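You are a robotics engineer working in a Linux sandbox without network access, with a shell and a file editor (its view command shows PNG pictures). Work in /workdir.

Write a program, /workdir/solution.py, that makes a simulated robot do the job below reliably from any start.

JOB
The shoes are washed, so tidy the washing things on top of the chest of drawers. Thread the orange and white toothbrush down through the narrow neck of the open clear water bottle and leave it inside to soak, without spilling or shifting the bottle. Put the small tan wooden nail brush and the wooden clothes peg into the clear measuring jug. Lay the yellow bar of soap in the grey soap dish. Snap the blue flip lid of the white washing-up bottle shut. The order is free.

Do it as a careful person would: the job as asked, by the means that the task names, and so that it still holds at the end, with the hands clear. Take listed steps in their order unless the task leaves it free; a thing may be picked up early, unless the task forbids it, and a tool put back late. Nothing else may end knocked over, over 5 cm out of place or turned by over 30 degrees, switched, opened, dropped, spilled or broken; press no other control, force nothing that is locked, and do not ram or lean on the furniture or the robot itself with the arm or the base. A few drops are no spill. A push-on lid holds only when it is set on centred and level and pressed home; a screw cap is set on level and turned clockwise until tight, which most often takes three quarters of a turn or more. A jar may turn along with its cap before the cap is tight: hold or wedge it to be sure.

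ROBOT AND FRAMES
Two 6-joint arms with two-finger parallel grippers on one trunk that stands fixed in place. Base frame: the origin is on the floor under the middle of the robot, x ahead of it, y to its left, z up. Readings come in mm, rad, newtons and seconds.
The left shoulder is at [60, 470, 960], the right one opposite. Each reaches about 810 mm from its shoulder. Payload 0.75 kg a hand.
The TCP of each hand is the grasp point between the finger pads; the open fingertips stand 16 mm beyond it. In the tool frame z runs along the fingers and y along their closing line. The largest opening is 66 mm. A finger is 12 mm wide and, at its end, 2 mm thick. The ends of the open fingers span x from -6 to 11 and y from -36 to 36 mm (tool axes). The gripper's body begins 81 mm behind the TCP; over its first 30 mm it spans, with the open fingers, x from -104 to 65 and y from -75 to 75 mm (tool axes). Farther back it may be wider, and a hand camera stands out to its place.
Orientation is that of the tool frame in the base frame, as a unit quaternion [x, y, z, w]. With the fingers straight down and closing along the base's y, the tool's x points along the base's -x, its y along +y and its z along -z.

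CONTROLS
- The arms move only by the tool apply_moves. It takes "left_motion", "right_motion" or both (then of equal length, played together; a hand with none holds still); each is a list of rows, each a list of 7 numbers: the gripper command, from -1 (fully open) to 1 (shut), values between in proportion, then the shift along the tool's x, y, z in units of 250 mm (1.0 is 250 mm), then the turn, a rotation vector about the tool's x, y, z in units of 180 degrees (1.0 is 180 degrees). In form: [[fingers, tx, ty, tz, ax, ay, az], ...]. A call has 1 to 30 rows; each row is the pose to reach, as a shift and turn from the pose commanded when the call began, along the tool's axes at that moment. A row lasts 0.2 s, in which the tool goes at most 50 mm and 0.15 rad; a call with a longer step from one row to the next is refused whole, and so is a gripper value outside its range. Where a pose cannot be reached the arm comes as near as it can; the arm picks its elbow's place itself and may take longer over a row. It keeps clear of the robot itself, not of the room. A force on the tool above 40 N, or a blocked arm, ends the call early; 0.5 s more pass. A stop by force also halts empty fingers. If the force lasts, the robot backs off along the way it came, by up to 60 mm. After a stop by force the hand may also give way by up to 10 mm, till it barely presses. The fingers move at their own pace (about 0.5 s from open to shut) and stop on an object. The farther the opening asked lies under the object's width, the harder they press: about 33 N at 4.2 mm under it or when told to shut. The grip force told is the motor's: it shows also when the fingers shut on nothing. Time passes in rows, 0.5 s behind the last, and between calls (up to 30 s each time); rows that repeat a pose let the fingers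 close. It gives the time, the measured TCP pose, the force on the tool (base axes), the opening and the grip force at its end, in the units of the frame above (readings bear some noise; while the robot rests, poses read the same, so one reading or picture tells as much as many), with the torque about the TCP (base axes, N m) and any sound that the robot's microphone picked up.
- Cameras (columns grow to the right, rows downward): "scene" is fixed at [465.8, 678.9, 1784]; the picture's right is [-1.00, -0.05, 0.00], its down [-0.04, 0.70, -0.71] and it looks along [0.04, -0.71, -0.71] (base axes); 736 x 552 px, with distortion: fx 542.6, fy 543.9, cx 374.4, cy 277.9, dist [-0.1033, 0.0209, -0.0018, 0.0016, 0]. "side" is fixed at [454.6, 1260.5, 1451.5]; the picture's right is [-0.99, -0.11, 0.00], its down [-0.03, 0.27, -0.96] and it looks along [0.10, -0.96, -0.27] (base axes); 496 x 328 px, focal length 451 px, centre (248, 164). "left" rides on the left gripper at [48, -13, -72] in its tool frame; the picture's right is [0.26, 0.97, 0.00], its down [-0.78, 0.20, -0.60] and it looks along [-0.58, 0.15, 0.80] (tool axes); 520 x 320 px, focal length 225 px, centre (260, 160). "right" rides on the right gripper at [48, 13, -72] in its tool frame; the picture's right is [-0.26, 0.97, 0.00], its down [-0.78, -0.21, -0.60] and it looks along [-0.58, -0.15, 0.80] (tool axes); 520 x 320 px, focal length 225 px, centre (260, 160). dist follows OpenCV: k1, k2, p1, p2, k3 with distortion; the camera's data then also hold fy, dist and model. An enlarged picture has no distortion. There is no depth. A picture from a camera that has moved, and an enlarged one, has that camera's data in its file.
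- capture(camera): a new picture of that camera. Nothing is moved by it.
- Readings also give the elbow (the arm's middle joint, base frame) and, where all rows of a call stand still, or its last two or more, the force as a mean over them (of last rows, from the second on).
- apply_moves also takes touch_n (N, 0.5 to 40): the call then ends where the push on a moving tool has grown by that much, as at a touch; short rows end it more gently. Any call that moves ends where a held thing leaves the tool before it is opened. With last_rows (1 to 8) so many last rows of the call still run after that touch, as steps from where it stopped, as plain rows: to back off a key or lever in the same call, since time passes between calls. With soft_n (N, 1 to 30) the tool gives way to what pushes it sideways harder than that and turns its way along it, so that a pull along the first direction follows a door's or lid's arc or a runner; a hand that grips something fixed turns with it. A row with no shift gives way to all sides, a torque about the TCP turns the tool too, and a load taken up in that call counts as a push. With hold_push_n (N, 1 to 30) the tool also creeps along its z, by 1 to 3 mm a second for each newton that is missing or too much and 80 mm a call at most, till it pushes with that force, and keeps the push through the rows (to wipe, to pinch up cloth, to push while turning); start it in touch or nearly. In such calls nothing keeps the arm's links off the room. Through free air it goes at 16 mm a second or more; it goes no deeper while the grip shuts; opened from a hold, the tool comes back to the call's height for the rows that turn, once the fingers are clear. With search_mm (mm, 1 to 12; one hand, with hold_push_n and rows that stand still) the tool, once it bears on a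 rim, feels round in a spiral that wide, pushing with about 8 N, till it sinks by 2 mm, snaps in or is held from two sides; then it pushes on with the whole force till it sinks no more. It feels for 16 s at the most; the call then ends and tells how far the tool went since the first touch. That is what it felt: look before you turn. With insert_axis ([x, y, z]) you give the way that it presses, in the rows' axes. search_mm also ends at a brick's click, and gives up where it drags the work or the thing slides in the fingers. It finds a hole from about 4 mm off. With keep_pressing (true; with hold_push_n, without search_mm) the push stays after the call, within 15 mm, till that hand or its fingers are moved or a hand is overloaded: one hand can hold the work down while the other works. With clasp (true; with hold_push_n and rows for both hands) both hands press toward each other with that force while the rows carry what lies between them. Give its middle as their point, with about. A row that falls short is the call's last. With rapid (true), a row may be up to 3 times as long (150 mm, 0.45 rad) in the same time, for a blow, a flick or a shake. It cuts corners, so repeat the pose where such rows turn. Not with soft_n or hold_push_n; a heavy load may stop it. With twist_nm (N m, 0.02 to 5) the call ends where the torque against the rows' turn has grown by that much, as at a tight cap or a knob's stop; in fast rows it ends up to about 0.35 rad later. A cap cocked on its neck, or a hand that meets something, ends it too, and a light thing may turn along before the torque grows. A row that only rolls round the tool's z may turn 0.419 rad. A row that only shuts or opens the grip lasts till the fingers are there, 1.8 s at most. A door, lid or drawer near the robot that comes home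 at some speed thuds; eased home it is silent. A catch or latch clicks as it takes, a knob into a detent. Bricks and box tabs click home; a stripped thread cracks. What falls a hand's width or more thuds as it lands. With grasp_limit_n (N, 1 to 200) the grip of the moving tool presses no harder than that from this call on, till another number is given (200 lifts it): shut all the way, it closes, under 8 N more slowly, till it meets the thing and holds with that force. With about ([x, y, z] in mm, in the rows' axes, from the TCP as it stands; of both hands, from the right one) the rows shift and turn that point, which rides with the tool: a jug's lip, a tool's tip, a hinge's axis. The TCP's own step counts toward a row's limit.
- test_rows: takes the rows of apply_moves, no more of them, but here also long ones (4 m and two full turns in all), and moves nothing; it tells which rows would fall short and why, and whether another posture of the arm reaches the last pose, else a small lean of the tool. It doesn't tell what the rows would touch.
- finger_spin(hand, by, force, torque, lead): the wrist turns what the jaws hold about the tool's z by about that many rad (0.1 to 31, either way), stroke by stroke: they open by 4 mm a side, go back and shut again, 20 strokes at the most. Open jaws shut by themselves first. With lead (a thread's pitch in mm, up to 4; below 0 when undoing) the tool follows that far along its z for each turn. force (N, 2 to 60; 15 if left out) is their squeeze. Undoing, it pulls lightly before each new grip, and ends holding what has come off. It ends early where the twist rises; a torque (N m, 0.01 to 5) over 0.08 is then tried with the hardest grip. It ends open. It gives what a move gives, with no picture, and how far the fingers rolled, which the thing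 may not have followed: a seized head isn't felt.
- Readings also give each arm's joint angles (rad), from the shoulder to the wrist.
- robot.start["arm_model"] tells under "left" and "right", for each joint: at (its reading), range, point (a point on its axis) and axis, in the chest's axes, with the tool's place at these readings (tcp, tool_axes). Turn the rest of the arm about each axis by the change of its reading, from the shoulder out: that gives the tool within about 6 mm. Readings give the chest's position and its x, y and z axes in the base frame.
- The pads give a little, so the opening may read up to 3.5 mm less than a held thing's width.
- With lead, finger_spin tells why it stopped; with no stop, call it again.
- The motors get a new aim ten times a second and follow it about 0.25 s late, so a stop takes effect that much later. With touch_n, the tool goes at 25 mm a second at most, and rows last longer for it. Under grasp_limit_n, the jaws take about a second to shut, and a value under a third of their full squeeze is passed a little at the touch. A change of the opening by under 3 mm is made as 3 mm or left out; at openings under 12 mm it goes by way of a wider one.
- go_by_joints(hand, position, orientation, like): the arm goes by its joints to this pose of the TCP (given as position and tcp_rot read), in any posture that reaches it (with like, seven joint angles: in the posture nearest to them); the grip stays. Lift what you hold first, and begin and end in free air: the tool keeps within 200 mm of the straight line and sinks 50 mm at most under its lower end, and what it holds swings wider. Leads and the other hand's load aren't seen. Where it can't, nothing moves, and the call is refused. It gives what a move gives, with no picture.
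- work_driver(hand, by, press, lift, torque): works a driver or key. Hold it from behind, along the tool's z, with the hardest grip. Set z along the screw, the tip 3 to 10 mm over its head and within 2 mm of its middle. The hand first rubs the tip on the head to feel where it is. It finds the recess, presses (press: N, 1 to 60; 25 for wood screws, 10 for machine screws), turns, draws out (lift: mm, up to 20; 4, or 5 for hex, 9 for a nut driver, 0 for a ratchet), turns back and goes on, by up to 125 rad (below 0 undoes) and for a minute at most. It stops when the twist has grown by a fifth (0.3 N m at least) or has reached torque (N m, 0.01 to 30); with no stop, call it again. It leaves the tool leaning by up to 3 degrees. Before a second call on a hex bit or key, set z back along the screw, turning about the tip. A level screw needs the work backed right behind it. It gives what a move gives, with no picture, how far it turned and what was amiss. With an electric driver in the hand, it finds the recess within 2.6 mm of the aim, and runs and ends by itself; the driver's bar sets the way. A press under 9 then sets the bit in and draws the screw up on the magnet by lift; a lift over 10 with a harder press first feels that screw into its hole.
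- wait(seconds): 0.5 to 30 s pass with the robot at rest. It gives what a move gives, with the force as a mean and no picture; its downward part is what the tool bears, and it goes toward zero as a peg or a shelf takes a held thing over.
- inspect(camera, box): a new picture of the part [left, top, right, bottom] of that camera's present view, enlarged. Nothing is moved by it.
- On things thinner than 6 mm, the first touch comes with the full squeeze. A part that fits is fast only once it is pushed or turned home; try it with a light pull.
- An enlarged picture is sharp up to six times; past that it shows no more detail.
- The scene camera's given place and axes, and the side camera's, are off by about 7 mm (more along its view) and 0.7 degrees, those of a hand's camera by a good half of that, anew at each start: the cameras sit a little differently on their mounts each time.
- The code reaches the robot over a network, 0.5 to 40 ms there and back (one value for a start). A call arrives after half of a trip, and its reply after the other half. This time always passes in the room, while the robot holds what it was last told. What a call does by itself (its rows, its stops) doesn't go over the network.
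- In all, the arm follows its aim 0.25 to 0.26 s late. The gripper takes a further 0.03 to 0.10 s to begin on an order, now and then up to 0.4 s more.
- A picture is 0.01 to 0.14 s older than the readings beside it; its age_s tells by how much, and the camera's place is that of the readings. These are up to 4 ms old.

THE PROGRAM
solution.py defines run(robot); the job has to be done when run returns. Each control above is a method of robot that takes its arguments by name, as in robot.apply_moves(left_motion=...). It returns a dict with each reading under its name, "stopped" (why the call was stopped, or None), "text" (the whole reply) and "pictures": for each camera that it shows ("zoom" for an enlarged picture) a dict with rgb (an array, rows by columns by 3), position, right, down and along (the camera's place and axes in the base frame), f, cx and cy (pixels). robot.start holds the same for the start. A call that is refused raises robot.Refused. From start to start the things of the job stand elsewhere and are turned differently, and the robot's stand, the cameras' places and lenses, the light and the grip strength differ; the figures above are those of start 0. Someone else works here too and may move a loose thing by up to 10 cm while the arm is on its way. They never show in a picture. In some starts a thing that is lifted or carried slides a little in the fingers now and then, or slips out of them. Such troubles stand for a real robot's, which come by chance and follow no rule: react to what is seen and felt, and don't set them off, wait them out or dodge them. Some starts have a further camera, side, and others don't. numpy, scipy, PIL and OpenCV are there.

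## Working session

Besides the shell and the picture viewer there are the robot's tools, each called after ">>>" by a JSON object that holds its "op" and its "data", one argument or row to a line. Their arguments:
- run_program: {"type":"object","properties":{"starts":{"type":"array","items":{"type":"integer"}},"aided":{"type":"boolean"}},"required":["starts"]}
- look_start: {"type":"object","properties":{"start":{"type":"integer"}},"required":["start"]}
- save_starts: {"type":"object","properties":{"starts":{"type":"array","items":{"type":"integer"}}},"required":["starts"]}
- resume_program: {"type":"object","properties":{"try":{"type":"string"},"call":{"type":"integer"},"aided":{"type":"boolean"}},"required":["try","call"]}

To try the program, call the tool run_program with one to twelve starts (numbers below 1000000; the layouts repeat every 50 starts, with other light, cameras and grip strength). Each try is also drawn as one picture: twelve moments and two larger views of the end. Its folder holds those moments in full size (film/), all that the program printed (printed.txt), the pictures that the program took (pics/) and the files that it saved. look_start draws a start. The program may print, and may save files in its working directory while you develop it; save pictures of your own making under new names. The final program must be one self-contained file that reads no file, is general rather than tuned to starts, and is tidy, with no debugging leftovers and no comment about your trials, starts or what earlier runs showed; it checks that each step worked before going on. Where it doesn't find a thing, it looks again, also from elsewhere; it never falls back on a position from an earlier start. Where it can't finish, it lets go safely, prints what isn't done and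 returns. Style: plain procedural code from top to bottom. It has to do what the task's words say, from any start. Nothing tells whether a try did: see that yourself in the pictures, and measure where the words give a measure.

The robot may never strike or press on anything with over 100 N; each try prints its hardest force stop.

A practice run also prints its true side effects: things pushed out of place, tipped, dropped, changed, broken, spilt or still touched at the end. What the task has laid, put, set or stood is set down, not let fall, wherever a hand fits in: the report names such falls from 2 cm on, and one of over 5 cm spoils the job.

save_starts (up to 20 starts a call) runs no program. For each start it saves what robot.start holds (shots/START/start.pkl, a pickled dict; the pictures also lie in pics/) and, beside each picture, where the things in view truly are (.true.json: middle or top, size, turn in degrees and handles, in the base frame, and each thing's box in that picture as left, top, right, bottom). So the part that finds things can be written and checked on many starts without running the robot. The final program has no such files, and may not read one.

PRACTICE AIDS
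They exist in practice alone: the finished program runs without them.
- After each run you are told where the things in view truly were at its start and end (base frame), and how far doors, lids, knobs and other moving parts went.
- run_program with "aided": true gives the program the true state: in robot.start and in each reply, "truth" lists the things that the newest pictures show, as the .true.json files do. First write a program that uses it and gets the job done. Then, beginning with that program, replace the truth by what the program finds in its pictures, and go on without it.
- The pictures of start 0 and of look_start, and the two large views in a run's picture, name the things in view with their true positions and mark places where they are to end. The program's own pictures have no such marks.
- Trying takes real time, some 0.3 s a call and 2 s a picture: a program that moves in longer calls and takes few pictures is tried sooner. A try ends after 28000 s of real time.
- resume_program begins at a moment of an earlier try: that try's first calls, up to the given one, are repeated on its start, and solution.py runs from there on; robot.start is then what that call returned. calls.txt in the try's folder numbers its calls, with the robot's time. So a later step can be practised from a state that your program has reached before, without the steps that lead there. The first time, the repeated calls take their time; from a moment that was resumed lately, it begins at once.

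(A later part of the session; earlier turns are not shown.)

View /workdir/v/a.png

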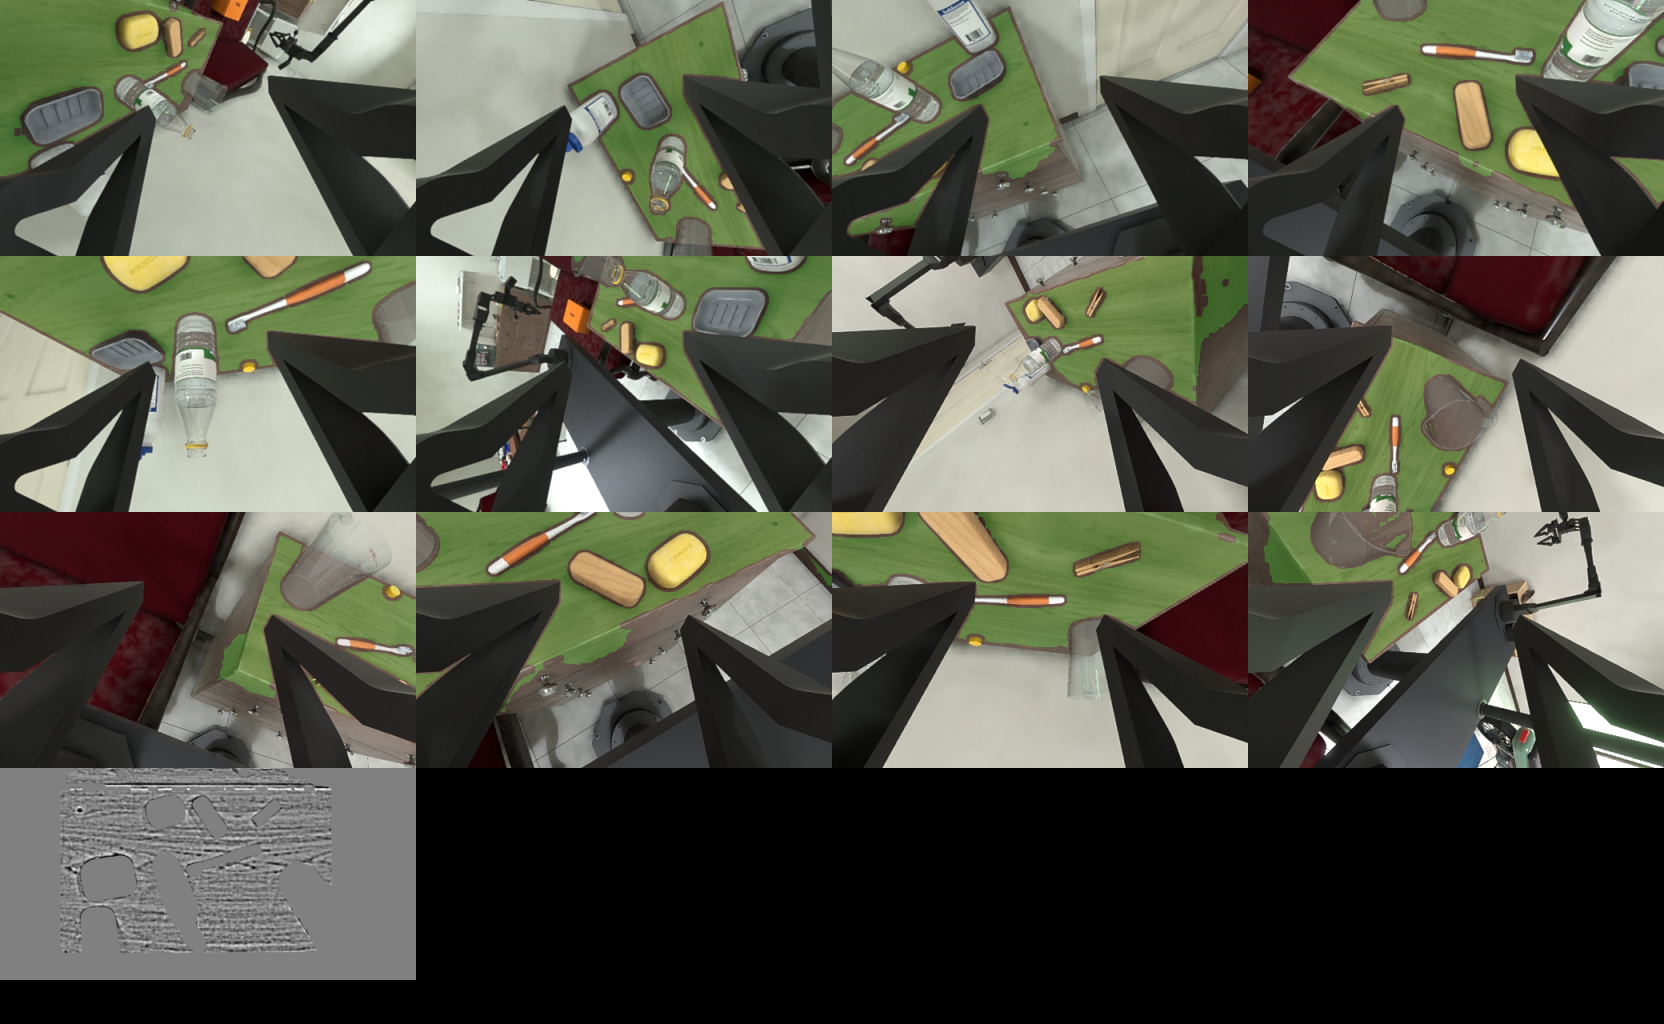

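```bash
cd /workdir && ls -la . src dev runs | head -100 && wc -l src/*
```

```text
.:
total 80
drwxr-xr-x  9 agent agent  4096 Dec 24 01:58 .
drwxr-xr-x 22 root  root   4096 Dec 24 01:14 ..
drwxr-xr-x  2 agent agent  4096 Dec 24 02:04 dev
drwxr-xr-x  2 agent agent  4096 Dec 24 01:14 pics
drwxr-xr-x 12 agent agent  4096 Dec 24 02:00 runs
drwxr-xr-x 62 agent agent  4096 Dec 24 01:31 shots
-rw-r--r--  1 agent agent 36865 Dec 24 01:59 solution.py
drwxr-xr-x  2 agent agent  4096 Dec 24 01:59 src
drwxr-xr-x  3 agent agent  4096 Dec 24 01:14 start0
drwxr-xr-x  2 agent agent  4096 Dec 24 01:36 v

dev:
total 96
drwxr-xr-x 2 agent agent 4096 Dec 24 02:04 .
drwxr-xr-x 9 agent agent 4096 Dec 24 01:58 ..
-rw-r--r-- 1 agent agent 2903 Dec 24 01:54 ba.py
-rw-r--r-- 1 agent agent  906 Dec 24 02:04 cal.py
-rw-r--r-- 1 agent agent 1820 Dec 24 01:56 chk.py
-rw-r--r-- 1 agent agent  598 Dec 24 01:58 chk2.py
-rw-r--r-- 1 agent agent 3070 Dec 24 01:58 design.py
-rw-r--r-- 1 agent agent  928 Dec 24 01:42 fr.py
-rw-r--r-- 1 agent agent  880 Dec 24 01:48 fr2.py
-rw-r--r-- 1 agent agent 3982 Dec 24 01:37 lib0.py
-rw-r--r-- 1 agent agent 5842 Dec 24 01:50 loc.py
-rwxr-xr-x 1 agent agent  166 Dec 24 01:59 mk.sh
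-rw-r--r-- 1 agent agent  817 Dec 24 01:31 mont.py
-rw-r--r-- 1 agent agent 1254 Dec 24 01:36 ov.py
-rw-r--r-- 1 agent agent  999 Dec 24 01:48 plot.py
-rw-r--r-- 1 agent agent 1497 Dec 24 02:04 rp.py
lrwxrwxrwx 1 agent agent    7 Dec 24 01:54 runs -> ../runs
-rw-r--r-- 1 agent agent  942 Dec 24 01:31 stats.py
-rw-r--r-- 1 agent agent 1164 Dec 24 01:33 t1.py
-rw-r--r-- 1 agent agent 1681 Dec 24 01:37 t2.py
-rw-r--r-- 1 agent agent  887 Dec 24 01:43 t3.py
-rw-r--r-- 1 agent agent 3072 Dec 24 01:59 t4.py
-rw-r--r-- 1 agent agent  945 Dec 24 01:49 tex.py
-rw-r--r-- 1 agent agent 1988 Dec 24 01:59 wrap.py

runs:
total 48
drwxr-xr-x 12 agent agent 4096 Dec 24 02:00 .
drwxr-xr-x  9 agent agent 4096 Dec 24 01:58 ..
drwxr-xr-x  4 agent agent 4096 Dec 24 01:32 004_start0
drwxr-xr-x  4 agent agent 4096 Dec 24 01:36 005_start0
drwxr-xr-x  4 agent agent 4096 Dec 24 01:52 006_start0
drwxr-xr-x  4 agent agent 4096 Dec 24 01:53 006_start1
drwxr-xr-x  4 agent agent 4096 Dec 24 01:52 006_start10
drwxr-xr-x  4 agent agent 4096 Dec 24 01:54 006_start2
drwxr-xr-x  4 agent agent 4096 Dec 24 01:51 006_start3
drwxr-xr-x  4 agent agent 4096 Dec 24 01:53 006_start47
drwxr-xr-x  4 agent agent 4096 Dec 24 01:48 007_start3
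drwxr-xr-x  4 agent agent 4096 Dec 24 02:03 008_start35

src:
total 52
drwxr-xr-x 2 agent agent  4096 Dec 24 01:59 .
drwxr-xr-x 9 agent agent  4096 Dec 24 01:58 ..
-rw-r--r-- 1 agent agent  2531 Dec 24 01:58 00_head.py
-rw-r--r-- 1 agent agent  3128 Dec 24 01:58 10_kin.py
-rw-r--r-- 1 agent agent  5411 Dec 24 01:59 20_room.py
-rw-r--r-- 1 agent agent  6410 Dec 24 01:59 30_motion.py
-rw-r--r-- 1 agent agent 13667 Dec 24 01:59 40_cam.py
-rw-r--r-- 1 agent agent   658 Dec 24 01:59 90_run.py
   85 src/00_head.py
   74 src/10_kin.py
  112 src/20_room.py
  135 src/30_motion.py
  284 src/40_cam.py
   13 src/90_run.py
  703 total
```

```bash
cd /workdir && cat src/00_head.py src/10_kin.py src/20_room.py src/30_motion.py
```

```text
"""Tidy the washing things on the chest of drawers.

The arms and cameras are first calibrated against the wood grain of the chest's top. Then each
thing is found by its colour and outline, handled, and checked in new pictures.
Lengths are in mm, angles in rad, places in the base frame.
"""
import itertools

import cv2
import numpy as np
from scipy.optimize import least_squares, minimize
from scipy.spatial.transform import Rotation

HANDS = ("right", "left")
SIDE = {"right": -1, "left": 1}
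TOP = 860.0
UP = np.array([0.0, 0.0, 1.0])

# What the program knows about the robot and the room; filled in by run().
state = {}


# ---------------------------------------------------------------- geometry

def unit(v):
    return v / np.linalg.norm(v, axis=-1, keepdims=True)


def turn(axis, angle):
    """Rotation matrices about the x (0), y (1) or z (2) axis."""
    i, j = (axis + 1) % 3, (axis + 2) % 3
    R = np.zeros(np.shape(angle) + (3, 3))
    R[..., axis, axis] = 1
    R[..., i, i] = R[..., j, j] = np.cos(angle)
    R[..., j, i] = np.sin(angle)
    R[..., i, j] = -R[..., j, i]
    return R


def rotation(vector):
    return cv2.Rodrigues(np.array(vector, float))[0]


def rotation_vector(R):
    return Rotation.from_matrix(R).as_rotvec()


def frame(position=(0, 0, 0), R=np.eye(3)):
    """Homogeneous transforms from positions and rotations."""
    T = np.zeros(np.broadcast_shapes(np.shape(position)[:-1], np.shape(R)[:-2]) + (4, 4))
    T[..., :3, :3] = R
    T[..., :3, 3] = position
    T[..., 3, 3] = 1
    return T


def apply(T, points):
    return np.asarray(points, float) @ T[:3, :3].T + T[:3, 3]


def shifted(T, by):
    return frame(by) @ T


def leaning(heading, lean, roll):
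    """Tool axes: fingers down, leant toward a heading, rolled about themselves (degrees)."""
    return turn(2, np.radians(heading)) @ turn(1, np.pi - np.radians(lean)) @ turn(2, np.radians(roll))


def grid(*axes):
    """Every combination of the given values, one per row."""
    return np.stack(np.meshgrid(*axes, indexing="ij"), -1).reshape(-1, len(axes)).astype(float)


def box_points(low, high, spacing):
    """Points on the surface of a box."""
    points = grid(*[np.linspace(a, b, int(np.ceil((b - a) / spacing)) + 1) for a, b in zip(low, high)])
    return points[(np.isclose(points, low) | np.isclose(points, high)).any(1)]


def circle(radius, z, count=32):
    angle = np.arange(count) * 2 * np.pi / count
    return np.stack([radius * np.cos(angle), radius * np.sin(angle), np.full(count, float(z))], 1)


# ---------------------------------------------------------------- kinematics

UPPER_ARM, ELBOW_BEND, FOREARM, HAND_LENGTH = 305.85, 0.196, 300.0, 199.75
# The joint ranges, narrowed to keep clear of the stops, the straight elbow and the straight wrist.
JOINT_LOW = np.array([-2.0, -1.5, 0.42, -2.9, 0.22, -2.93])
JOINT_HIGH = np.array([2.0, 1.17, 2.9, 2.9, 2.13, 2.93])


def shoulder(hand):
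    return np.array([60.0, 470.0 * SIDE[hand], 960.0])


def links(hand, q):
    """The elbow, the frame of the forearm at the wrist, and the tool frame for joint angles."""
    waist = turn(2, q[..., 0])
    elbow = shoulder(hand) + (waist @ turn(1, q[..., 1] + ELBOW_BEND))[..., 2] * UPPER_ARM
    forearm = waist @ turn(1, q[..., 1] + q[..., 2]) @ turn(2, q[..., 3])
    wrist = elbow + forearm[..., 2] * FOREARM
    tool = forearm @ turn(1, q[..., 4]) @ turn(2, q[..., 5])
    return elbow, frame(wrist, forearm), frame(wrist + tool[..., 2] * HAND_LENGTH, tool)


def forward(hand, q):
    return links(hand, q)[2]


def inverse(hand, T):
    """Joint angles for tool frames; those out of reach get a straight elbow."""
    wrist = T[..., :3, 3] - T[..., :3, 2] * HAND_LENGTH - shoulder(hand)
    span = np.minimum(np.linalg.norm(wrist, axis=-1), UPPER_ARM + FOREARM - 1e-3)
    waist = np.arctan2(wrist[..., 1], wrist[..., 0])
    slope = np.arctan2(np.hypot(wrist[..., 0], wrist[..., 1]), wrist[..., 2])
    upper = slope - np.arccos((UPPER_ARM ** 2 + span ** 2 - FOREARM ** 2) / (2 * UPPER_ARM * span))
    lower = slope + np.arccos((FOREARM ** 2 + span ** 2 - UPPER_ARM ** 2) / (2 * FOREARM * span))
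    M = np.swapaxes(turn(2, waist) @ turn(1, lower), -1, -2) @ T[..., :3, :3]
    return np.stack([waist, upper - ELBOW_BEND, lower - upper + ELBOW_BEND,
                     np.arctan2(M[..., 1, 2], M[..., 0, 2]), np.arccos(np.clip(M[..., 2, 2], -1, 1)),
                     np.arctan2(M[..., 2, 1], -M[..., 2, 0])], -1)


def slack(q):
    """How far the joints are from leaving their ranges."""
    return np.minimum(q - JOINT_LOW, JOINT_HIGH - q).min(-1)


def read_pose(hand):
    reading = state["reading"]
    return frame(reading[hand + "_position"], Rotation.from_quat(reading[hand + "_tcp_rot"]).as_matrix())


def joints(hand):
    """The true joint angles: the motors' readings plus their calibrated offsets."""
    return inverse(hand, read_pose(hand)) + state["errors"][hand][:6]


def tool_pose(hand):
    return forward(hand, joints(hand))


def opening(hand):
    return state["reading"][hand + "_grip_width"]


def joint_lag(hand, q):
    """How far gravity pulls each joint from its command, and how far friction holds it back."""
    elbow, forearm, tool = links(hand, q)
    outward = np.array([np.cos(q[0]), np.sin(q[0]), 0.0])
    wrist_load = np.cross(tool[:3, 2], -1.07 * UP)
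    load = (0.0304 * (elbow - shoulder(hand)) + 5.47 * forearm[:3, 2] + 1.07 * tool[:3, 2]) @ outward
    sag = [0, 2.25 * load - 5.75, 1, 10 * wrist_load @ forearm[:3, 2], 18 * wrist_load @ forearm[:3, 1], 0]
    friction = [2, 0.75 * load + 10.75, 6.5, 2, 3, 3]
    return np.array(sag) / 1000, np.array(friction) / 1000


# ---------------------------------------------------------------- keeping clear

# Each thing's solids in its own frame: x of the middle, half length, half width, corner radius, height.
SOLIDS = {
    "unknown": [(0, 200, 470, 1, 240)],
    "water bottle": [(0, 32, 32, 32, 175), (0, 18, 18, 18, 213)],
    "washing-up bottle": [(0, 23, 40, 20, 170), (-18, 38, 20, 19, 232)],
    "jug": [(0, 61, 61, 61, 145), (15, 88, 10, 8, 145)],
    "dish": [(0, 63, 45, 22, 24)],
    "soap": [(0, 44, 29, 18, 30)],
    "nail brush": [(0, 48, 18, 10, 34)],
    "peg": [(0, 36, 7, 2, 10)],
    "toothbrush": [(0, 95, 8, 6, 14)],
    "cap": [(0, 16, 16, 16, 13)],
}
HAND_BODY = np.vstack([box_points(low, high, 16) for low, high in [
    ((-26, -75, -98), (30, 75, -74)), ((-26, -28, -200), (26, 28, -98)),
    ((-116, -22, -140), (-30, 22, -92)), ((34, -28, -92), (66, 28, -64))]])
FOREARM_BODY = np.vstack([box_points((-38, -32, -140), (28, 32, 18), 26), box_points((-16, -16, -300), (16, 16, -140), 32)])


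def finger_points(width):
    """Points on both fingers, in the tool frame."""
    z = np.arange(16, -75, -9.0)
    levels = (-74, -45, 16)
    low, high = np.interp(z, levels, (-22, -20, -5)), np.interp(z, levels, (24, 30, 5))
    thickness = np.interp(z, levels, (26, 22, 2))
    return np.vstack([np.stack([x, side * (width / 2 + out), z], 1) for side in (-1, 1)
                      for x in (low, (low + high) / 2, high) for out in (0 * z, thickness)])


def solid_distance(name, points):
    local = apply(np.linalg.inv(state["things"][name]), points)
    nearest = np.inf
    for middle, length, width, corner, height in SOLIDS[name]:
        x, y = np.abs(local[..., 0] - middle) - length + corner, np.abs(local[..., 1]) - width + corner
        across = np.hypot(np.maximum(x, 0), np.maximum(y, 0)) + np.minimum(np.maximum(x, y), 0) - corner
        above = np.abs(local[..., 2] - height / 2) - height / 2
        outside = np.hypot(np.maximum(across, 0), np.maximum(above, 0))
        nearest = np.minimum(nearest, outside + np.minimum(np.maximum(across, above), 0))
    return nearest


def arm_distance(hand, q, points):
    """Distance of points from an arm, taken as a few thick rods."""
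    elbow, forearm, tool = links(hand, q)
    rods = [(shoulder(hand), elbow, 45), (elbow, forearm[:3, 3], 42)]
    rods += [(*apply(tool, ends), radius) for *ends, radius in [
        ((0, 0, -200), (0, 0, -15), 32), ((0, -55, -80), (0, 55, -80), 30), ((-88, 0, -116), (40, 0, -90), 32)]]
    nearest = np.inf
    for a, b, radius in rods:
        share = np.clip((points - a) @ (b - a) / ((b - a) @ (b - a)), 0, 1)
        nearest = np.minimum(nearest, np.linalg.norm(points - a - share[..., None] * (b - a), axis=-1) - radius)
    return nearest


def room_distance(points, skip=()):
    """Distance of points from the wall, the chest's top and the things on it."""
    nearest = state["wall"] - points[..., 0]
    if "top" not in skip:
        nearest = np.minimum(nearest, points[..., 2] - TOP)
    for name, pose in state["things"].items():
        if name not in skip:
            reach = max(abs(solid[0]) + max(solid[1:3]) for solid in SOLIDS[name]) + 70
            near = (np.abs(points[..., 0] - pose[0, 3]) < reach) & (np.abs(points[..., 1] - pose[1, 3]) < reach)
            nearest[near] = np.minimum(nearest[near], solid_distance(name, points[near]))
    return nearest


def other(hand):
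    return HANDS[hand == HANDS[0]]


def spread(T, points):
    """The points as carried by each of several frames."""
    return points @ np.swapaxes(T[:, :3, :3], 1, 2) + T[:, None, :3, 3]


def clearance(hand, postures, skip=(), fingers=None):
    """For each posture, the least distance of the arm and its load from everything else."""
    _, forearm, tool = links(hand, postures)
    fingers = np.vstack([finger_points(opening(hand)), state["load"][hand]]) if fingers is None else fingers
    points = np.hstack([spread(tool, np.vstack([HAND_BODY, fingers])), spread(forearm, FOREARM_BODY)])
    own_base = np.linalg.norm(points[:, ::3] - shoulder(hand), axis=-1).min(1) - 100
    far_arm = arm_distance(other(hand), joints(other(hand)), points[:, ::3]).min(1) - 10
    return np.minimum.reduce([room_distance(points, skip).min(1), own_base, far_arm])


def path_is_clear(hand, path, margin):
    """Whether a joint path keeps the margin; near its ends, what the ends themselves keep will do."""
    legs = [np.linspace(a, b, 2 + int(np.abs((b - a) * [30, 30, 25, 10, 12, 6]).max())) for a, b in zip(path, path[1:])]
    room = clearance(hand, np.vstack(legs))
    steps = np.arange(len(room))
    return (room >= np.minimum(margin, np.minimum(room[0] + 2 * steps, room[-1] + 2 * steps[::-1]) - 4)).all()


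def plan_path(hand, goal):
    """A clear joint path to the goal, directly or by way of raised postures; None if there is none."""
    start = joints(hand)
    raised = [np.array([0, -lift, bend, 0, 0, 0]) for lift in (0.15, 0.3, 0.5, 0.8) for bend in (0, lift, -0.2)]
    paths = [[start, goal]]
    for step in raised:
        for shares in ([0.5], [0.2, 0.8], [0, 1]):
            vias = [np.clip(start + share * (goal - start) + step, JOINT_LOW, JOINT_HIGH) for share in shares]
            paths.append([start, *vias, goal])
    for margin in (35, 20):
        for path in paths:
            if path_is_clear(hand, path, margin):
                return np.array(path[1:])
    return None


# ---------------------------------------------------------------- moving

def send(hand, poses, **options):
    """Command the tool through poses (in the motors' own terms); False if the robot stopped early."""
    fingers = float(np.clip(1 - state["grip"][hand] / 33, -1, 1))
    while poses:
        base = np.linalg.inv(state["command"][hand])
        rows = []
        while poses and len(rows) < 30 and (not rows or np.linalg.norm(rows[-1][4:]) < 0.9):
            state["command"][hand] = poses.pop(0)
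            step = base @ state["command"][hand]
            rows.append([fingers] + (step[:3, 3] / 250).tolist() + (rotation_vector(step[:3, :3]) / np.pi).tolist())
        state["reading"] = state["robot"].apply_moves(**{hand + "_motion": rows}, **options)
        if state["reading"]["stopped"]:
            print("The", hand, "arm stopped early:", state["reading"]["stopped"])
            anchor(hand)
            return False
    return True


def anchor(hand):
    """Command the pose that the arm has now, so that later rows start from a known pose."""
    q = inverse(hand, read_pose(hand))
    pose = forward(hand, q - joint_lag(hand, q)[0])
    state["command"][hand] = pose
    try:
        state["reading"] = state["robot"].go_by_joints(
            hand=hand, position=pose[:3, 3].tolist(),
            orientation=Rotation.from_matrix(pose[:3, :3]).as_quat().tolist())
    except state["robot"].Refused as refusal:
        print("The", hand, "arm keeps its last command:", refusal)


def spaced(hand, path, speed):
    """Cut a joint path into rows of at most speed mm, easing in and out."""
    fine = np.concatenate([np.linspace(a, b, 24, endpoint=False) for a, b in zip(path, path[1:])] + [path[-1:]])
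    T = forward(hand, fine)
    shift = np.linalg.norm(np.diff(T[:, :3, 3], axis=0), axis=1)
    swing = np.linalg.norm(np.diff(T[:, :3, :3], axis=0), axis=(1, 2)) / np.sqrt(2)
    swing = np.maximum(swing, np.abs(np.diff(fine, axis=0)).max(1))
    effort = np.r_[0, np.cumsum(np.maximum(shift, 320 * swing) / speed + 1e-9)]
    for count in itertools.count(1):
        index = np.arange(count)
        steps = np.minimum(1, np.minimum(0.4 * (index + 1), 0.3 * (count - index)))
        if steps.sum() >= effort[-1]:
            marks = np.cumsum(steps) * effort[-1] / steps.sum()
            return np.stack([np.interp(marks, effort, column) for column in fine.T], 1)


def follow(hand, path, speed=42, **options):
    """Run through true joint angles, leading each joint by what gravity and friction will take."""
    offsets = state["errors"][hand][:6]
    start = previous = joints(hand)
    sag, friction = joint_lag(hand, start)
    drag = start - offsets - inverse(hand, state["command"][hand]) - sag
    drag = np.clip(drag, -friction - 0.012, friction + 0.012)
    poses = [state["command"][hand]]
    for q in spaced(hand, np.vstack([start, path]), speed):
        sag, friction = joint_lag(hand, q)
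        way = np.sign(q - previous)
        wanted = -way * friction + np.where(way > 0, *state["drag"][hand])
        drag += (wanted - drag) * np.minimum(1, np.abs(q - previous) / [0.008, 0.002, 0.006, 0.02, 0.02, 0.02])
        pose = forward(hand, q - offsets - sag - drag)
        step = np.linalg.inv(poses[-1]) @ pose
        swing = rotation_vector(step[:3, :3])
        if np.linalg.norm(step[:3, 3]) > 49 or np.linalg.norm(swing) > 0.147:
            poses.append(poses[-1] @ frame(step[:3, 3] / 2, rotation(swing / 2)))
        poses.append(pose)
        previous = q
    return send(hand, poses[1:], **options)


def learn_drag(hand, start, goal):
    """After a move through free air, note by how much the shoulder and elbow missed their goal."""
    miss = np.clip(joints(hand) - goal, -0.01, 0.01)
    for joint in (1, 2):
        if abs(goal[joint] - start[joint]) > 0.05:
            state["drag"][hand][int(goal[joint] < start[joint]), joint] += 0.25 * miss[joint]


def line(hand, start, goal):
    """Joint angles along the straight line between two tool frames."""
    swing = rotation_vector(start[:3, :3].T @ goal[:3, :3])
    count = 1 + int(max(np.linalg.norm(goal[:3, 3] - start[:3, 3]) / 8, np.linalg.norm(swing) / 0.05))
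    share = np.linspace(0, 1, count + 1)[1:, None]
    turns = start[:3, :3] @ Rotation.from_rotvec(share * swing).as_matrix()
    return inverse(hand, frame(start[:3, 3] + share * (goal[:3, 3] - start[:3, 3]), turns))


def glide(hand, goal, speed=12, **options):
    """Move the tool in a straight line, as far as the joints allow."""
    path = np.clip(line(hand, tool_pose(hand), goal), JOINT_LOW - 0.08, JOINT_HIGH + 0.04)
    jumps = np.abs(np.diff(np.vstack([joints(hand), path]), axis=0)).max(1) > 1.5
    path = path[np.cumsum(jumps) == 0]
    return len(path) > 0 and follow(hand, path, speed, **options)


def settle(hand, goal, tolerance=1.2, tries=4):
    """Correct the tool's place until it is within the tolerance."""
    for _ in range(tries):
        if np.linalg.norm(tool_pose(hand)[:3, 3] - goal[:3, 3]) < tolerance:
            break
        glide(hand, goal, 8)


def set_grip(hand, width, **options):
    state["grip"][hand] = width
    send(hand, [state["command"][hand]] * 2, **options)


def travel(hand, goal, speed=42):
    """Take the tool to a pose through free air; False if there was no way or the arm was stopped."""
    start, posture = joints(hand), inverse(hand, goal)
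    if np.abs(posture - start).max() < 0.02:
        return True
    path = plan_path(hand, posture) if slack(posture) > -0.05 else None
    if path is None or not follow(hand, path, speed):
        return False
    learn_drag(hand, start, posture)
    return True


def sight_lines(eye, targets):
    """Points along the lines from the targets toward an eye."""
    return np.asarray(targets)[:, None] + np.linspace(0, 0.9, 40)[:, None] * (eye - np.asarray(targets))[:, None]


def park(hand):
    """Put the arm where it hides the least of the chest from the scene camera."""
    lines = sight_lines(state["mounts"]["scene"][:3, 3], grid(np.linspace(310, 780, 5), np.linspace(-500, 400, 7), [TOP]))
    poses = [frame(shoulder(hand) + turn(2, np.radians(SIDE[hand] * heading)) @ [reach, 0, 60],
                   leaning(SIDE[hand] * heading, 0, 0)) for heading in (15, 40, 70) for reach in (230, 400)]
    travel(hand, max(poses, key=lambda pose: min(arm_distance(hand, inverse(hand, pose), lines).min(), 15)))
```

```bash
cd /workdir && cat src/40_cam.py src/90_run.py
```

```text
# ---------------------------------------------------------------- cameras

def mount(camera, picture):
    """The given pose of a camera: in its hand, or in the room."""
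    axes = np.array([picture["right"], picture["down"], picture["along"]]).T
    pose = frame(picture["position"], Rotation.from_matrix(axes).as_matrix())
    return np.linalg.inv(read_pose(camera)) @ pose if camera in HANDS else pose


def make_view(camera, picture):
    """A picture together with its lens and its camera's pose, as given and as calibrated."""
    f = picture["f"]
    view = {"camera": camera, "rgb": np.ascontiguousarray(picture["rgb"]), "given": state["mounts"][camera],
            "K": np.array([[f, 0, picture["cx"] - 0.5], [0, f, picture["cy"] - 0.5], [0, 0, 1]])}
    if camera in HANDS:
        view.update(given=read_pose(camera) @ view["given"], q=inverse(camera, read_pose(camera)))
    return placed(view)


def camera_pose(view, errors=None):
    """Where the camera truly stood when it took a view."""
    error = (errors or state["errors"])[view["camera"]]
    pose = view["given"] @ frame(error[-6:-3], rotation(error[-3:]))
    if view["camera"] not in HANDS:
        return pose
    read, true = forward(view["camera"], np.stack([view["q"], view["q"] + error[:6]]))
    return true @ np.linalg.inv(read) @ pose


def placed(view):
    view["pose"] = camera_pose(view)
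    return view


def project(view, points):
    local = (np.asarray(points, float) - view["pose"][:3, 3]) @ view["pose"][:3, :3]
    return (local / np.maximum(local[..., 2:], 1e-3))[..., :2] * view["K"][0, 0] + view["K"][:2, 2]


def rays(view, pixels):
    flat = (np.asarray(pixels, float) - view["K"][:2, 2]) / view["K"][0, 0]
    return unit(np.concatenate([flat, np.ones_like(flat[..., :1])], -1) @ view["pose"][:3, :3].T)


def at_height(view, pixels, z):
    """Where the pixels' rays meet a level plane."""
    ray = rays(view, pixels)
    origin = view["pose"][:3, 3]
    return origin + ray * (z - origin[2]) / np.minimum(ray[..., 2:], -1e-3)


def snap(hand):
    """A whole picture from a hand's camera."""
    return make_view(hand, state["robot"].capture(camera=hand)["pictures"][hand])


def lens(camera):
    """A camera's whole view as it stands now, without a new picture."""
    return make_view(camera, state["robot"].start["pictures"][camera])


def pixel_box(camera, points):
    """The corners of the part of a camera's raw picture that holds the points."""
    view = lens(camera)
    size = np.array(view["rgb"].shape[1::-1])
    flat = (np.clip(project(view, points), -0.2 * size, 1.2 * size) - view["K"][:2, 2]) / view["K"][0, 0]
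    k1, k2 = state["robot"].start["pictures"][camera].get("dist", (0, 0))[:2]
    r2 = (flat ** 2).sum(1, keepdims=True)
    pixels = np.clip(flat * (1 + k1 * r2 + k2 * r2 ** 2) * view["K"][0, 0] + view["K"][:2, 2], 0, size)
    half = np.maximum(np.ptp(pixels, axis=0), size / 6) / 2
    middle = np.clip((pixels.min(0) + pixels.max(0)) / 2, half, size - half)
    return middle - half, middle + half


def enlarge(camera, low, high):
    box = [int(round(value)) for value in (*low, *high)]
    return make_view(camera, state["robot"].inspect(camera=camera, box=box)["pictures"]["zoom"])


def zoom(camera, centre, radius):
    """An enlarged picture of the surroundings of a point."""
    return enlarge(camera, *pixel_box(camera, centre + circle(radius, 0, 8) @ lens(camera)["pose"][:3, :3].T))


def scene_tiles():
    """Enlarged, overlapping pictures that cover the whole top of the chest."""
    low, high = pixel_box("scene", grid([300, 790], [-510, 410], [TOP]))
    counts = np.ceil((high - low) / [250, 188]).astype(int)
    size = (high - low + 24 * (counts - 1)) / counts
    corners = low + grid(range(counts[0]), range(counts[1])) * (size - 24)
    return [enlarge("scene", corner, corner + size) for corner in corners]


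def tones(view):
    """Log brightness, redness and yellowness of each pixel, measured against the chest's wood."""
    if "tones" not in view:
        logs = np.log(cv2.GaussianBlur(view["rgb"].astype(np.float32), (0, 0), 0.8) + 2)
        raw = np.dstack([logs[..., :2].mean(2), logs[..., 0] - logs[..., 1], logs[..., 1] - logs[..., 2]])
        height, width = raw.shape[:2]
        pixels = grid(range(0, width, 4), range(0, height, 4)).astype(int)
        x, y, _ = at_height(view, pixels, TOP).T
        sample = raw[pixels[:, 1], pixels[:, 0]]
        brown = (np.abs(sample - [4.2, 0.36, 0.22]) < [1.0, 0.19, 0.22]).all(1)
        brown &= (np.abs(x - 540) < 220) & (np.abs(y + 50) < 420)
        if brown.sum() > 150:
            state["wood"][view["camera"]] = np.median(sample[brown], axis=0)
        view["tones"] = raw - state["wood"].get(view["camera"], np.float32([4.3, 0.33, 0.2]))
    return view["tones"]


def bare_wood(view):
    light, red, yellow = cv2.split(cv2.GaussianBlur(tones(view), (0, 0), 0.9))
    mask = (np.abs(red) < 0.075) & (np.abs(yellow) < 0.11) & (light < 0.4) & (light > -0.6)
    return cv2.morphologyEx(mask.astype(np.uint8), cv2.MORPH_CLOSE, np.ones((3, 3)))


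# ---------------------------------------------------------------- calibration on the wood grain

MAP_CORNER, MAP_SHAPE = np.array([280.0, -560.0]), (540, 1060)
GRAIN_BANDS = {"coarse": (2.5, 9), "fine": (1.3, 5)}
CELL = 20
# Expected errors: six joint offsets for a hand, then the shift and turn of each camera.
ERROR_SIZES = {"scene": np.r_[6, 6, 9, np.radians([0.6] * 3)],
               "right": np.r_[np.radians([1, 1, 1.5, 2, 2, 2]), 3, 3, 4, np.radians([0.4] * 3)]}
ERROR_SIZES["left"] = ERROR_SIZES["right"]
# Place, heading, lean and roll of the right tool for the calibration pictures; the left is mirrored.
CALIBRATION_POSES = [
    ((300, -370, 1150), 90, 60, 50), ((410, -350, 1200), -50, 20, -130), ((250, -380, 1090), -10, 60, 180),
    ((270, -20, 1010), 30, 55, 170), ((310, -40, 1010), -10, 30, -10), ((440, -390, 1210), 80, 60, -130),
]


def from_above(view, image, pose=None, scale=1):
    """A view's image laid onto the top of the chest; rows run along x and columns along y."""
    pose = view["pose"] if pose is None else pose
    plane = np.c_[[0, scale, 0], [scale, 0, 0], np.r_[MAP_CORNER, TOP] - pose[:3, 3]]
    H = view["K"] @ pose[:3, :3].T @ plane
    rows, columns = -(-np.array(MAP_SHAPE) // scale)
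    flat = cv2.warpPerspective(image, H, (int(columns), int(rows)), flags=cv2.INTER_LINEAR | cv2.WARP_INVERSE_MAP)
    flat[H[2, 0] * np.arange(columns) + H[2, 1] * np.arange(rows)[:, None] + H[2, 2] < 10] = 0
    return flat


def grain(view):
    """The log brightness of the bare wood in a view, stacked with its mask."""
    height, width = view["rgb"].shape[:2]
    steep = rays(view, np.dstack(np.meshgrid(range(width), range(height))))[..., 2] < -0.35
    mask = cv2.erode(bare_wood(view), np.ones((5, 5))) * steep
    return np.dstack([np.log(view["rgb"] @ [0.4, 0.4, 0.2] + 2) * mask, mask]).astype(np.float32)


def band_pass(stack, small, large):
    near, far = cv2.GaussianBlur(stack, (0, 0), small), cv2.GaussianBlur(stack, (0, 0), large)
    mask = near[..., 1] > 0.85
    detail = near[..., 0] / np.maximum(near[..., 1], 1e-3) - far[..., 0] / np.maximum(far[..., 1], 1e-3)
    return np.clip(detail, -0.08, 0.08) * mask, mask


def map_grain(tiles):
    """The grain of the whole top as the scene camera sees it."""
    flats = [from_above(tile, cv2.GaussianBlur(grain(tile), (0, 0), 0.6), tile["given"]) for tile in tiles]
    for name, band in GRAIN_BANDS.items():
        total, count = np.sum([band_pass(flat, *band) for flat in flats], axis=0)
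        state["grain"][name] = (total / np.maximum(count, 1)).astype(np.float32), count > 0


def lock_on_grain(view, steps):
    """Search turns of a hand, in steps of three degrees, for the best match with the mapped grain."""
    reference = state["grain"]["coarse"][0][::3, ::3]
    spectrum = np.fft.rfft2(reference, (216, 384))
    stack = cv2.GaussianBlur(grain(view), (0, 0), 1.0)
    pivot = forward(view["camera"], view["q"])[:3, 3]
    best, best_pose = -1, None
    for vector in grid(*[range(-steps, steps + 1)] * 3):
        if np.linalg.norm(vector) > steps + 0.5:
            continue
        pose = frame(pivot, rotation(np.radians(3 * vector))) @ shifted(view["pose"], -pivot)
        detail, mask = band_pass(from_above(view, stack, pose, 3), 0.8, 3)
        match = np.fft.irfft2(spectrum * np.conj(np.fft.rfft2(detail, (216, 384))))
        match = np.roll(match, (12, 12), (0, 1))[:25, :25] / np.sqrt((detail ** 2).sum() + 1e-3)
        if match.max() > best:
            row, column = np.unravel_index(match.argmax(), match.shape)
            best, best_pose = match.max(), shifted(pose, [3 * row - 36, 3 * column - 36, 0])
    return best_pose


def on_top(pose, local_rays):
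    ray = local_rays @ pose[:3, :3].T
    return pose[:2, 3] + ray[:, :2] * (TOP - pose[2, 3]) / ray[:, 2:]


def nudged(pose, change):
    """A pose shifted by change[:3] and turned by change[3:], given in mm at 200 mm."""
    return frame(pose[:3, 3] + change[:3], rotation(change[3:] / 200) @ pose[:3, :3])


def cell_means(image):
    return cv2.resize(image.astype(np.float32), None, fx=1 / CELL, fy=1 / CELL, interpolation=cv2.INTER_AREA)


def match_grain(view, pose):
    """Pair patches of grain in a hand's view with the map, starting from a rough camera pose."""
    stack = grain(view)
    for name in ["coarse"] * 5 + ["fine"] * 5:
        reference, known = state["grain"][name]
        detail, mask = band_pass(from_above(view, stack, pose), *GRAIN_BANDS[name])
        mask = cv2.erode((mask & known).astype(np.float32), np.ones((3, 3)))
        cover = cell_means(mask)
        used = cover > 0.4
        if used.sum() < 25:
            return None
        own, mapped = cell_means(detail ** 2 * mask) + 1e-7, cell_means(reference ** 2 * mask) + 1e-7
        likeness = np.median((cell_means(detail * reference * mask) / np.sqrt(own * mapped))[used])
        gain = cv2.resize(np.sqrt(mapped / own), MAP_SHAPE[::-1], interpolation=cv2.INTER_NEAREST)
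        error = (detail * gain - reference) * mask
        slopes = np.gradient(reference)
        normal = np.stack([cell_means(a * b * mask)[used] for a in slopes for b in slopes], 1).reshape(-1, 2, 2)
        normal = normal + 1e-9 * np.eye(2)
        pull = np.stack([cell_means(slope * error)[used] for slope in slopes], 1)
        noise = (cell_means(error ** 2)[used] / cover[used] + 2e-5) * 4 * np.pi * (GRAIN_BANDS[name][0] / CELL) ** 2
        weights = np.linalg.cholesky(normal / noise[:, None, None]).transpose(0, 2, 1)
        here = MAP_CORNER + np.argwhere(used) * CELL + (CELL - 1) / 2
        there = here + 1.3 * np.linalg.solve(normal, pull[..., None])[..., 0]
        own_rays = (np.c_[here, np.full(len(here), TOP)] - pose[:3, 3]) @ pose[:3, :3]
        misses = np.array([(weights @ (on_top(nudged(pose, change), own_rays) - there)[..., None]).ravel()
                           for change in np.vstack([np.zeros(6), np.eye(6) * 1e-3])])
        J = (misses[1:] - misses[0]).T * 1e3
        pose = nudged(pose, -np.linalg.solve(J.T @ J + 0.02 * np.eye(6), J.T @ misses[0]))
    if likeness < 0.55:
        return None
    scene = state["mounts"]["scene"]
    return {"camera": view["camera"], "given": view["given"], "q": view["q"], "pose": pose, "rays": own_rays,
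            "scene_rays": (np.c_[there, np.full(len(there), TOP)] - scene[:3, 3]) @ scene[:3, :3],
            "weights": weights, "J": J, "play": np.linalg.solve(J.T @ J + np.eye(6) / 0.35 ** 2, J.T)}


def split_errors(scaled):
    ends = np.cumsum([len(sizes) for sizes in ERROR_SIZES.values()])
    return {camera: part * ERROR_SIZES[camera] for camera, part in zip(ERROR_SIZES, np.split(scaled, ends))}


def calibration_misses(scaled):
    """How badly the paired patches disagree, given the errors; each view may have a little play."""
    errors = split_errors(scaled)
    scene = camera_pose({"camera": "scene", "given": state["mounts"]["scene"]}, errors)
    misses = [scaled]
    for match in state["matches"]:
        gap = on_top(camera_pose(match, errors), match["rays"]) - on_top(scene, match["scene_rays"])
        miss = (match["weights"] @ gap[..., None]).ravel()
        play = match["play"] @ miss
        match["misfit"] = np.linalg.norm(play)
        misses += [miss - match["J"] @ play, play / 0.35]
    return np.concatenate(misses)


def calibrate(view):
    """Add a hand's view to the calibration of the joints and cameras; False if it was of no use."""
    known = sum(match["camera"] == view["camera"] for match in state["matches"])
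    match = match_grain(view, view["pose"] if known > 3 else lock_on_grain(view, 3 if known == 0 else 1))
    if match is None:
        return False
    state["matches"].append(match)
    while True:
        guess = np.concatenate([state["errors"][camera] / sizes for camera, sizes in ERROR_SIZES.items()])
        state["errors"].update(split_errors(least_squares(calibration_misses, guess, method="lm", xtol=1e-3).x))
        worst = int(np.argmax([each["misfit"] for each in state["matches"]]))
        if state["matches"][worst]["misfit"] < 4 or len(state["matches"]) == 1:
            placed(view)
            return True
        del state["matches"][worst]


def calibrate_arm(hand):
    """Show a hand's camera the chest from several sides; gives the views."""
    views = []
    mirror = -SIDE[hand]
    for (x, y, z), heading, lean, roll in CALIBRATION_POSES:
        if travel(hand, frame((x, mirror * y, z), leaning(mirror * heading, lean, mirror * roll))):
            views.append(snap(hand))
            calibrate(views[-1])
    park(hand)
    return views


# ---------------------------------------------------------------- the job

def begin(robot):
    state.clear()
    state.update(robot=robot, reading=robot.start, wall=735.0, things={"unknown": frame((600, -50, TOP))},
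                 errors={camera: 0 * sizes for camera, sizes in ERROR_SIZES.items()},
                 wood={}, grain={}, matches=[], command={}, grip=dict.fromkeys(HANDS, 66),
                 drag={hand: np.zeros((2, 6)) for hand in HANDS}, load=dict.fromkeys(HANDS, np.zeros((0, 3))))
    state["mounts"] = {camera: mount(camera, robot.start["pictures"][camera]) for camera in ERROR_SIZES}
    for hand in HANDS:
        anchor(hand)
```

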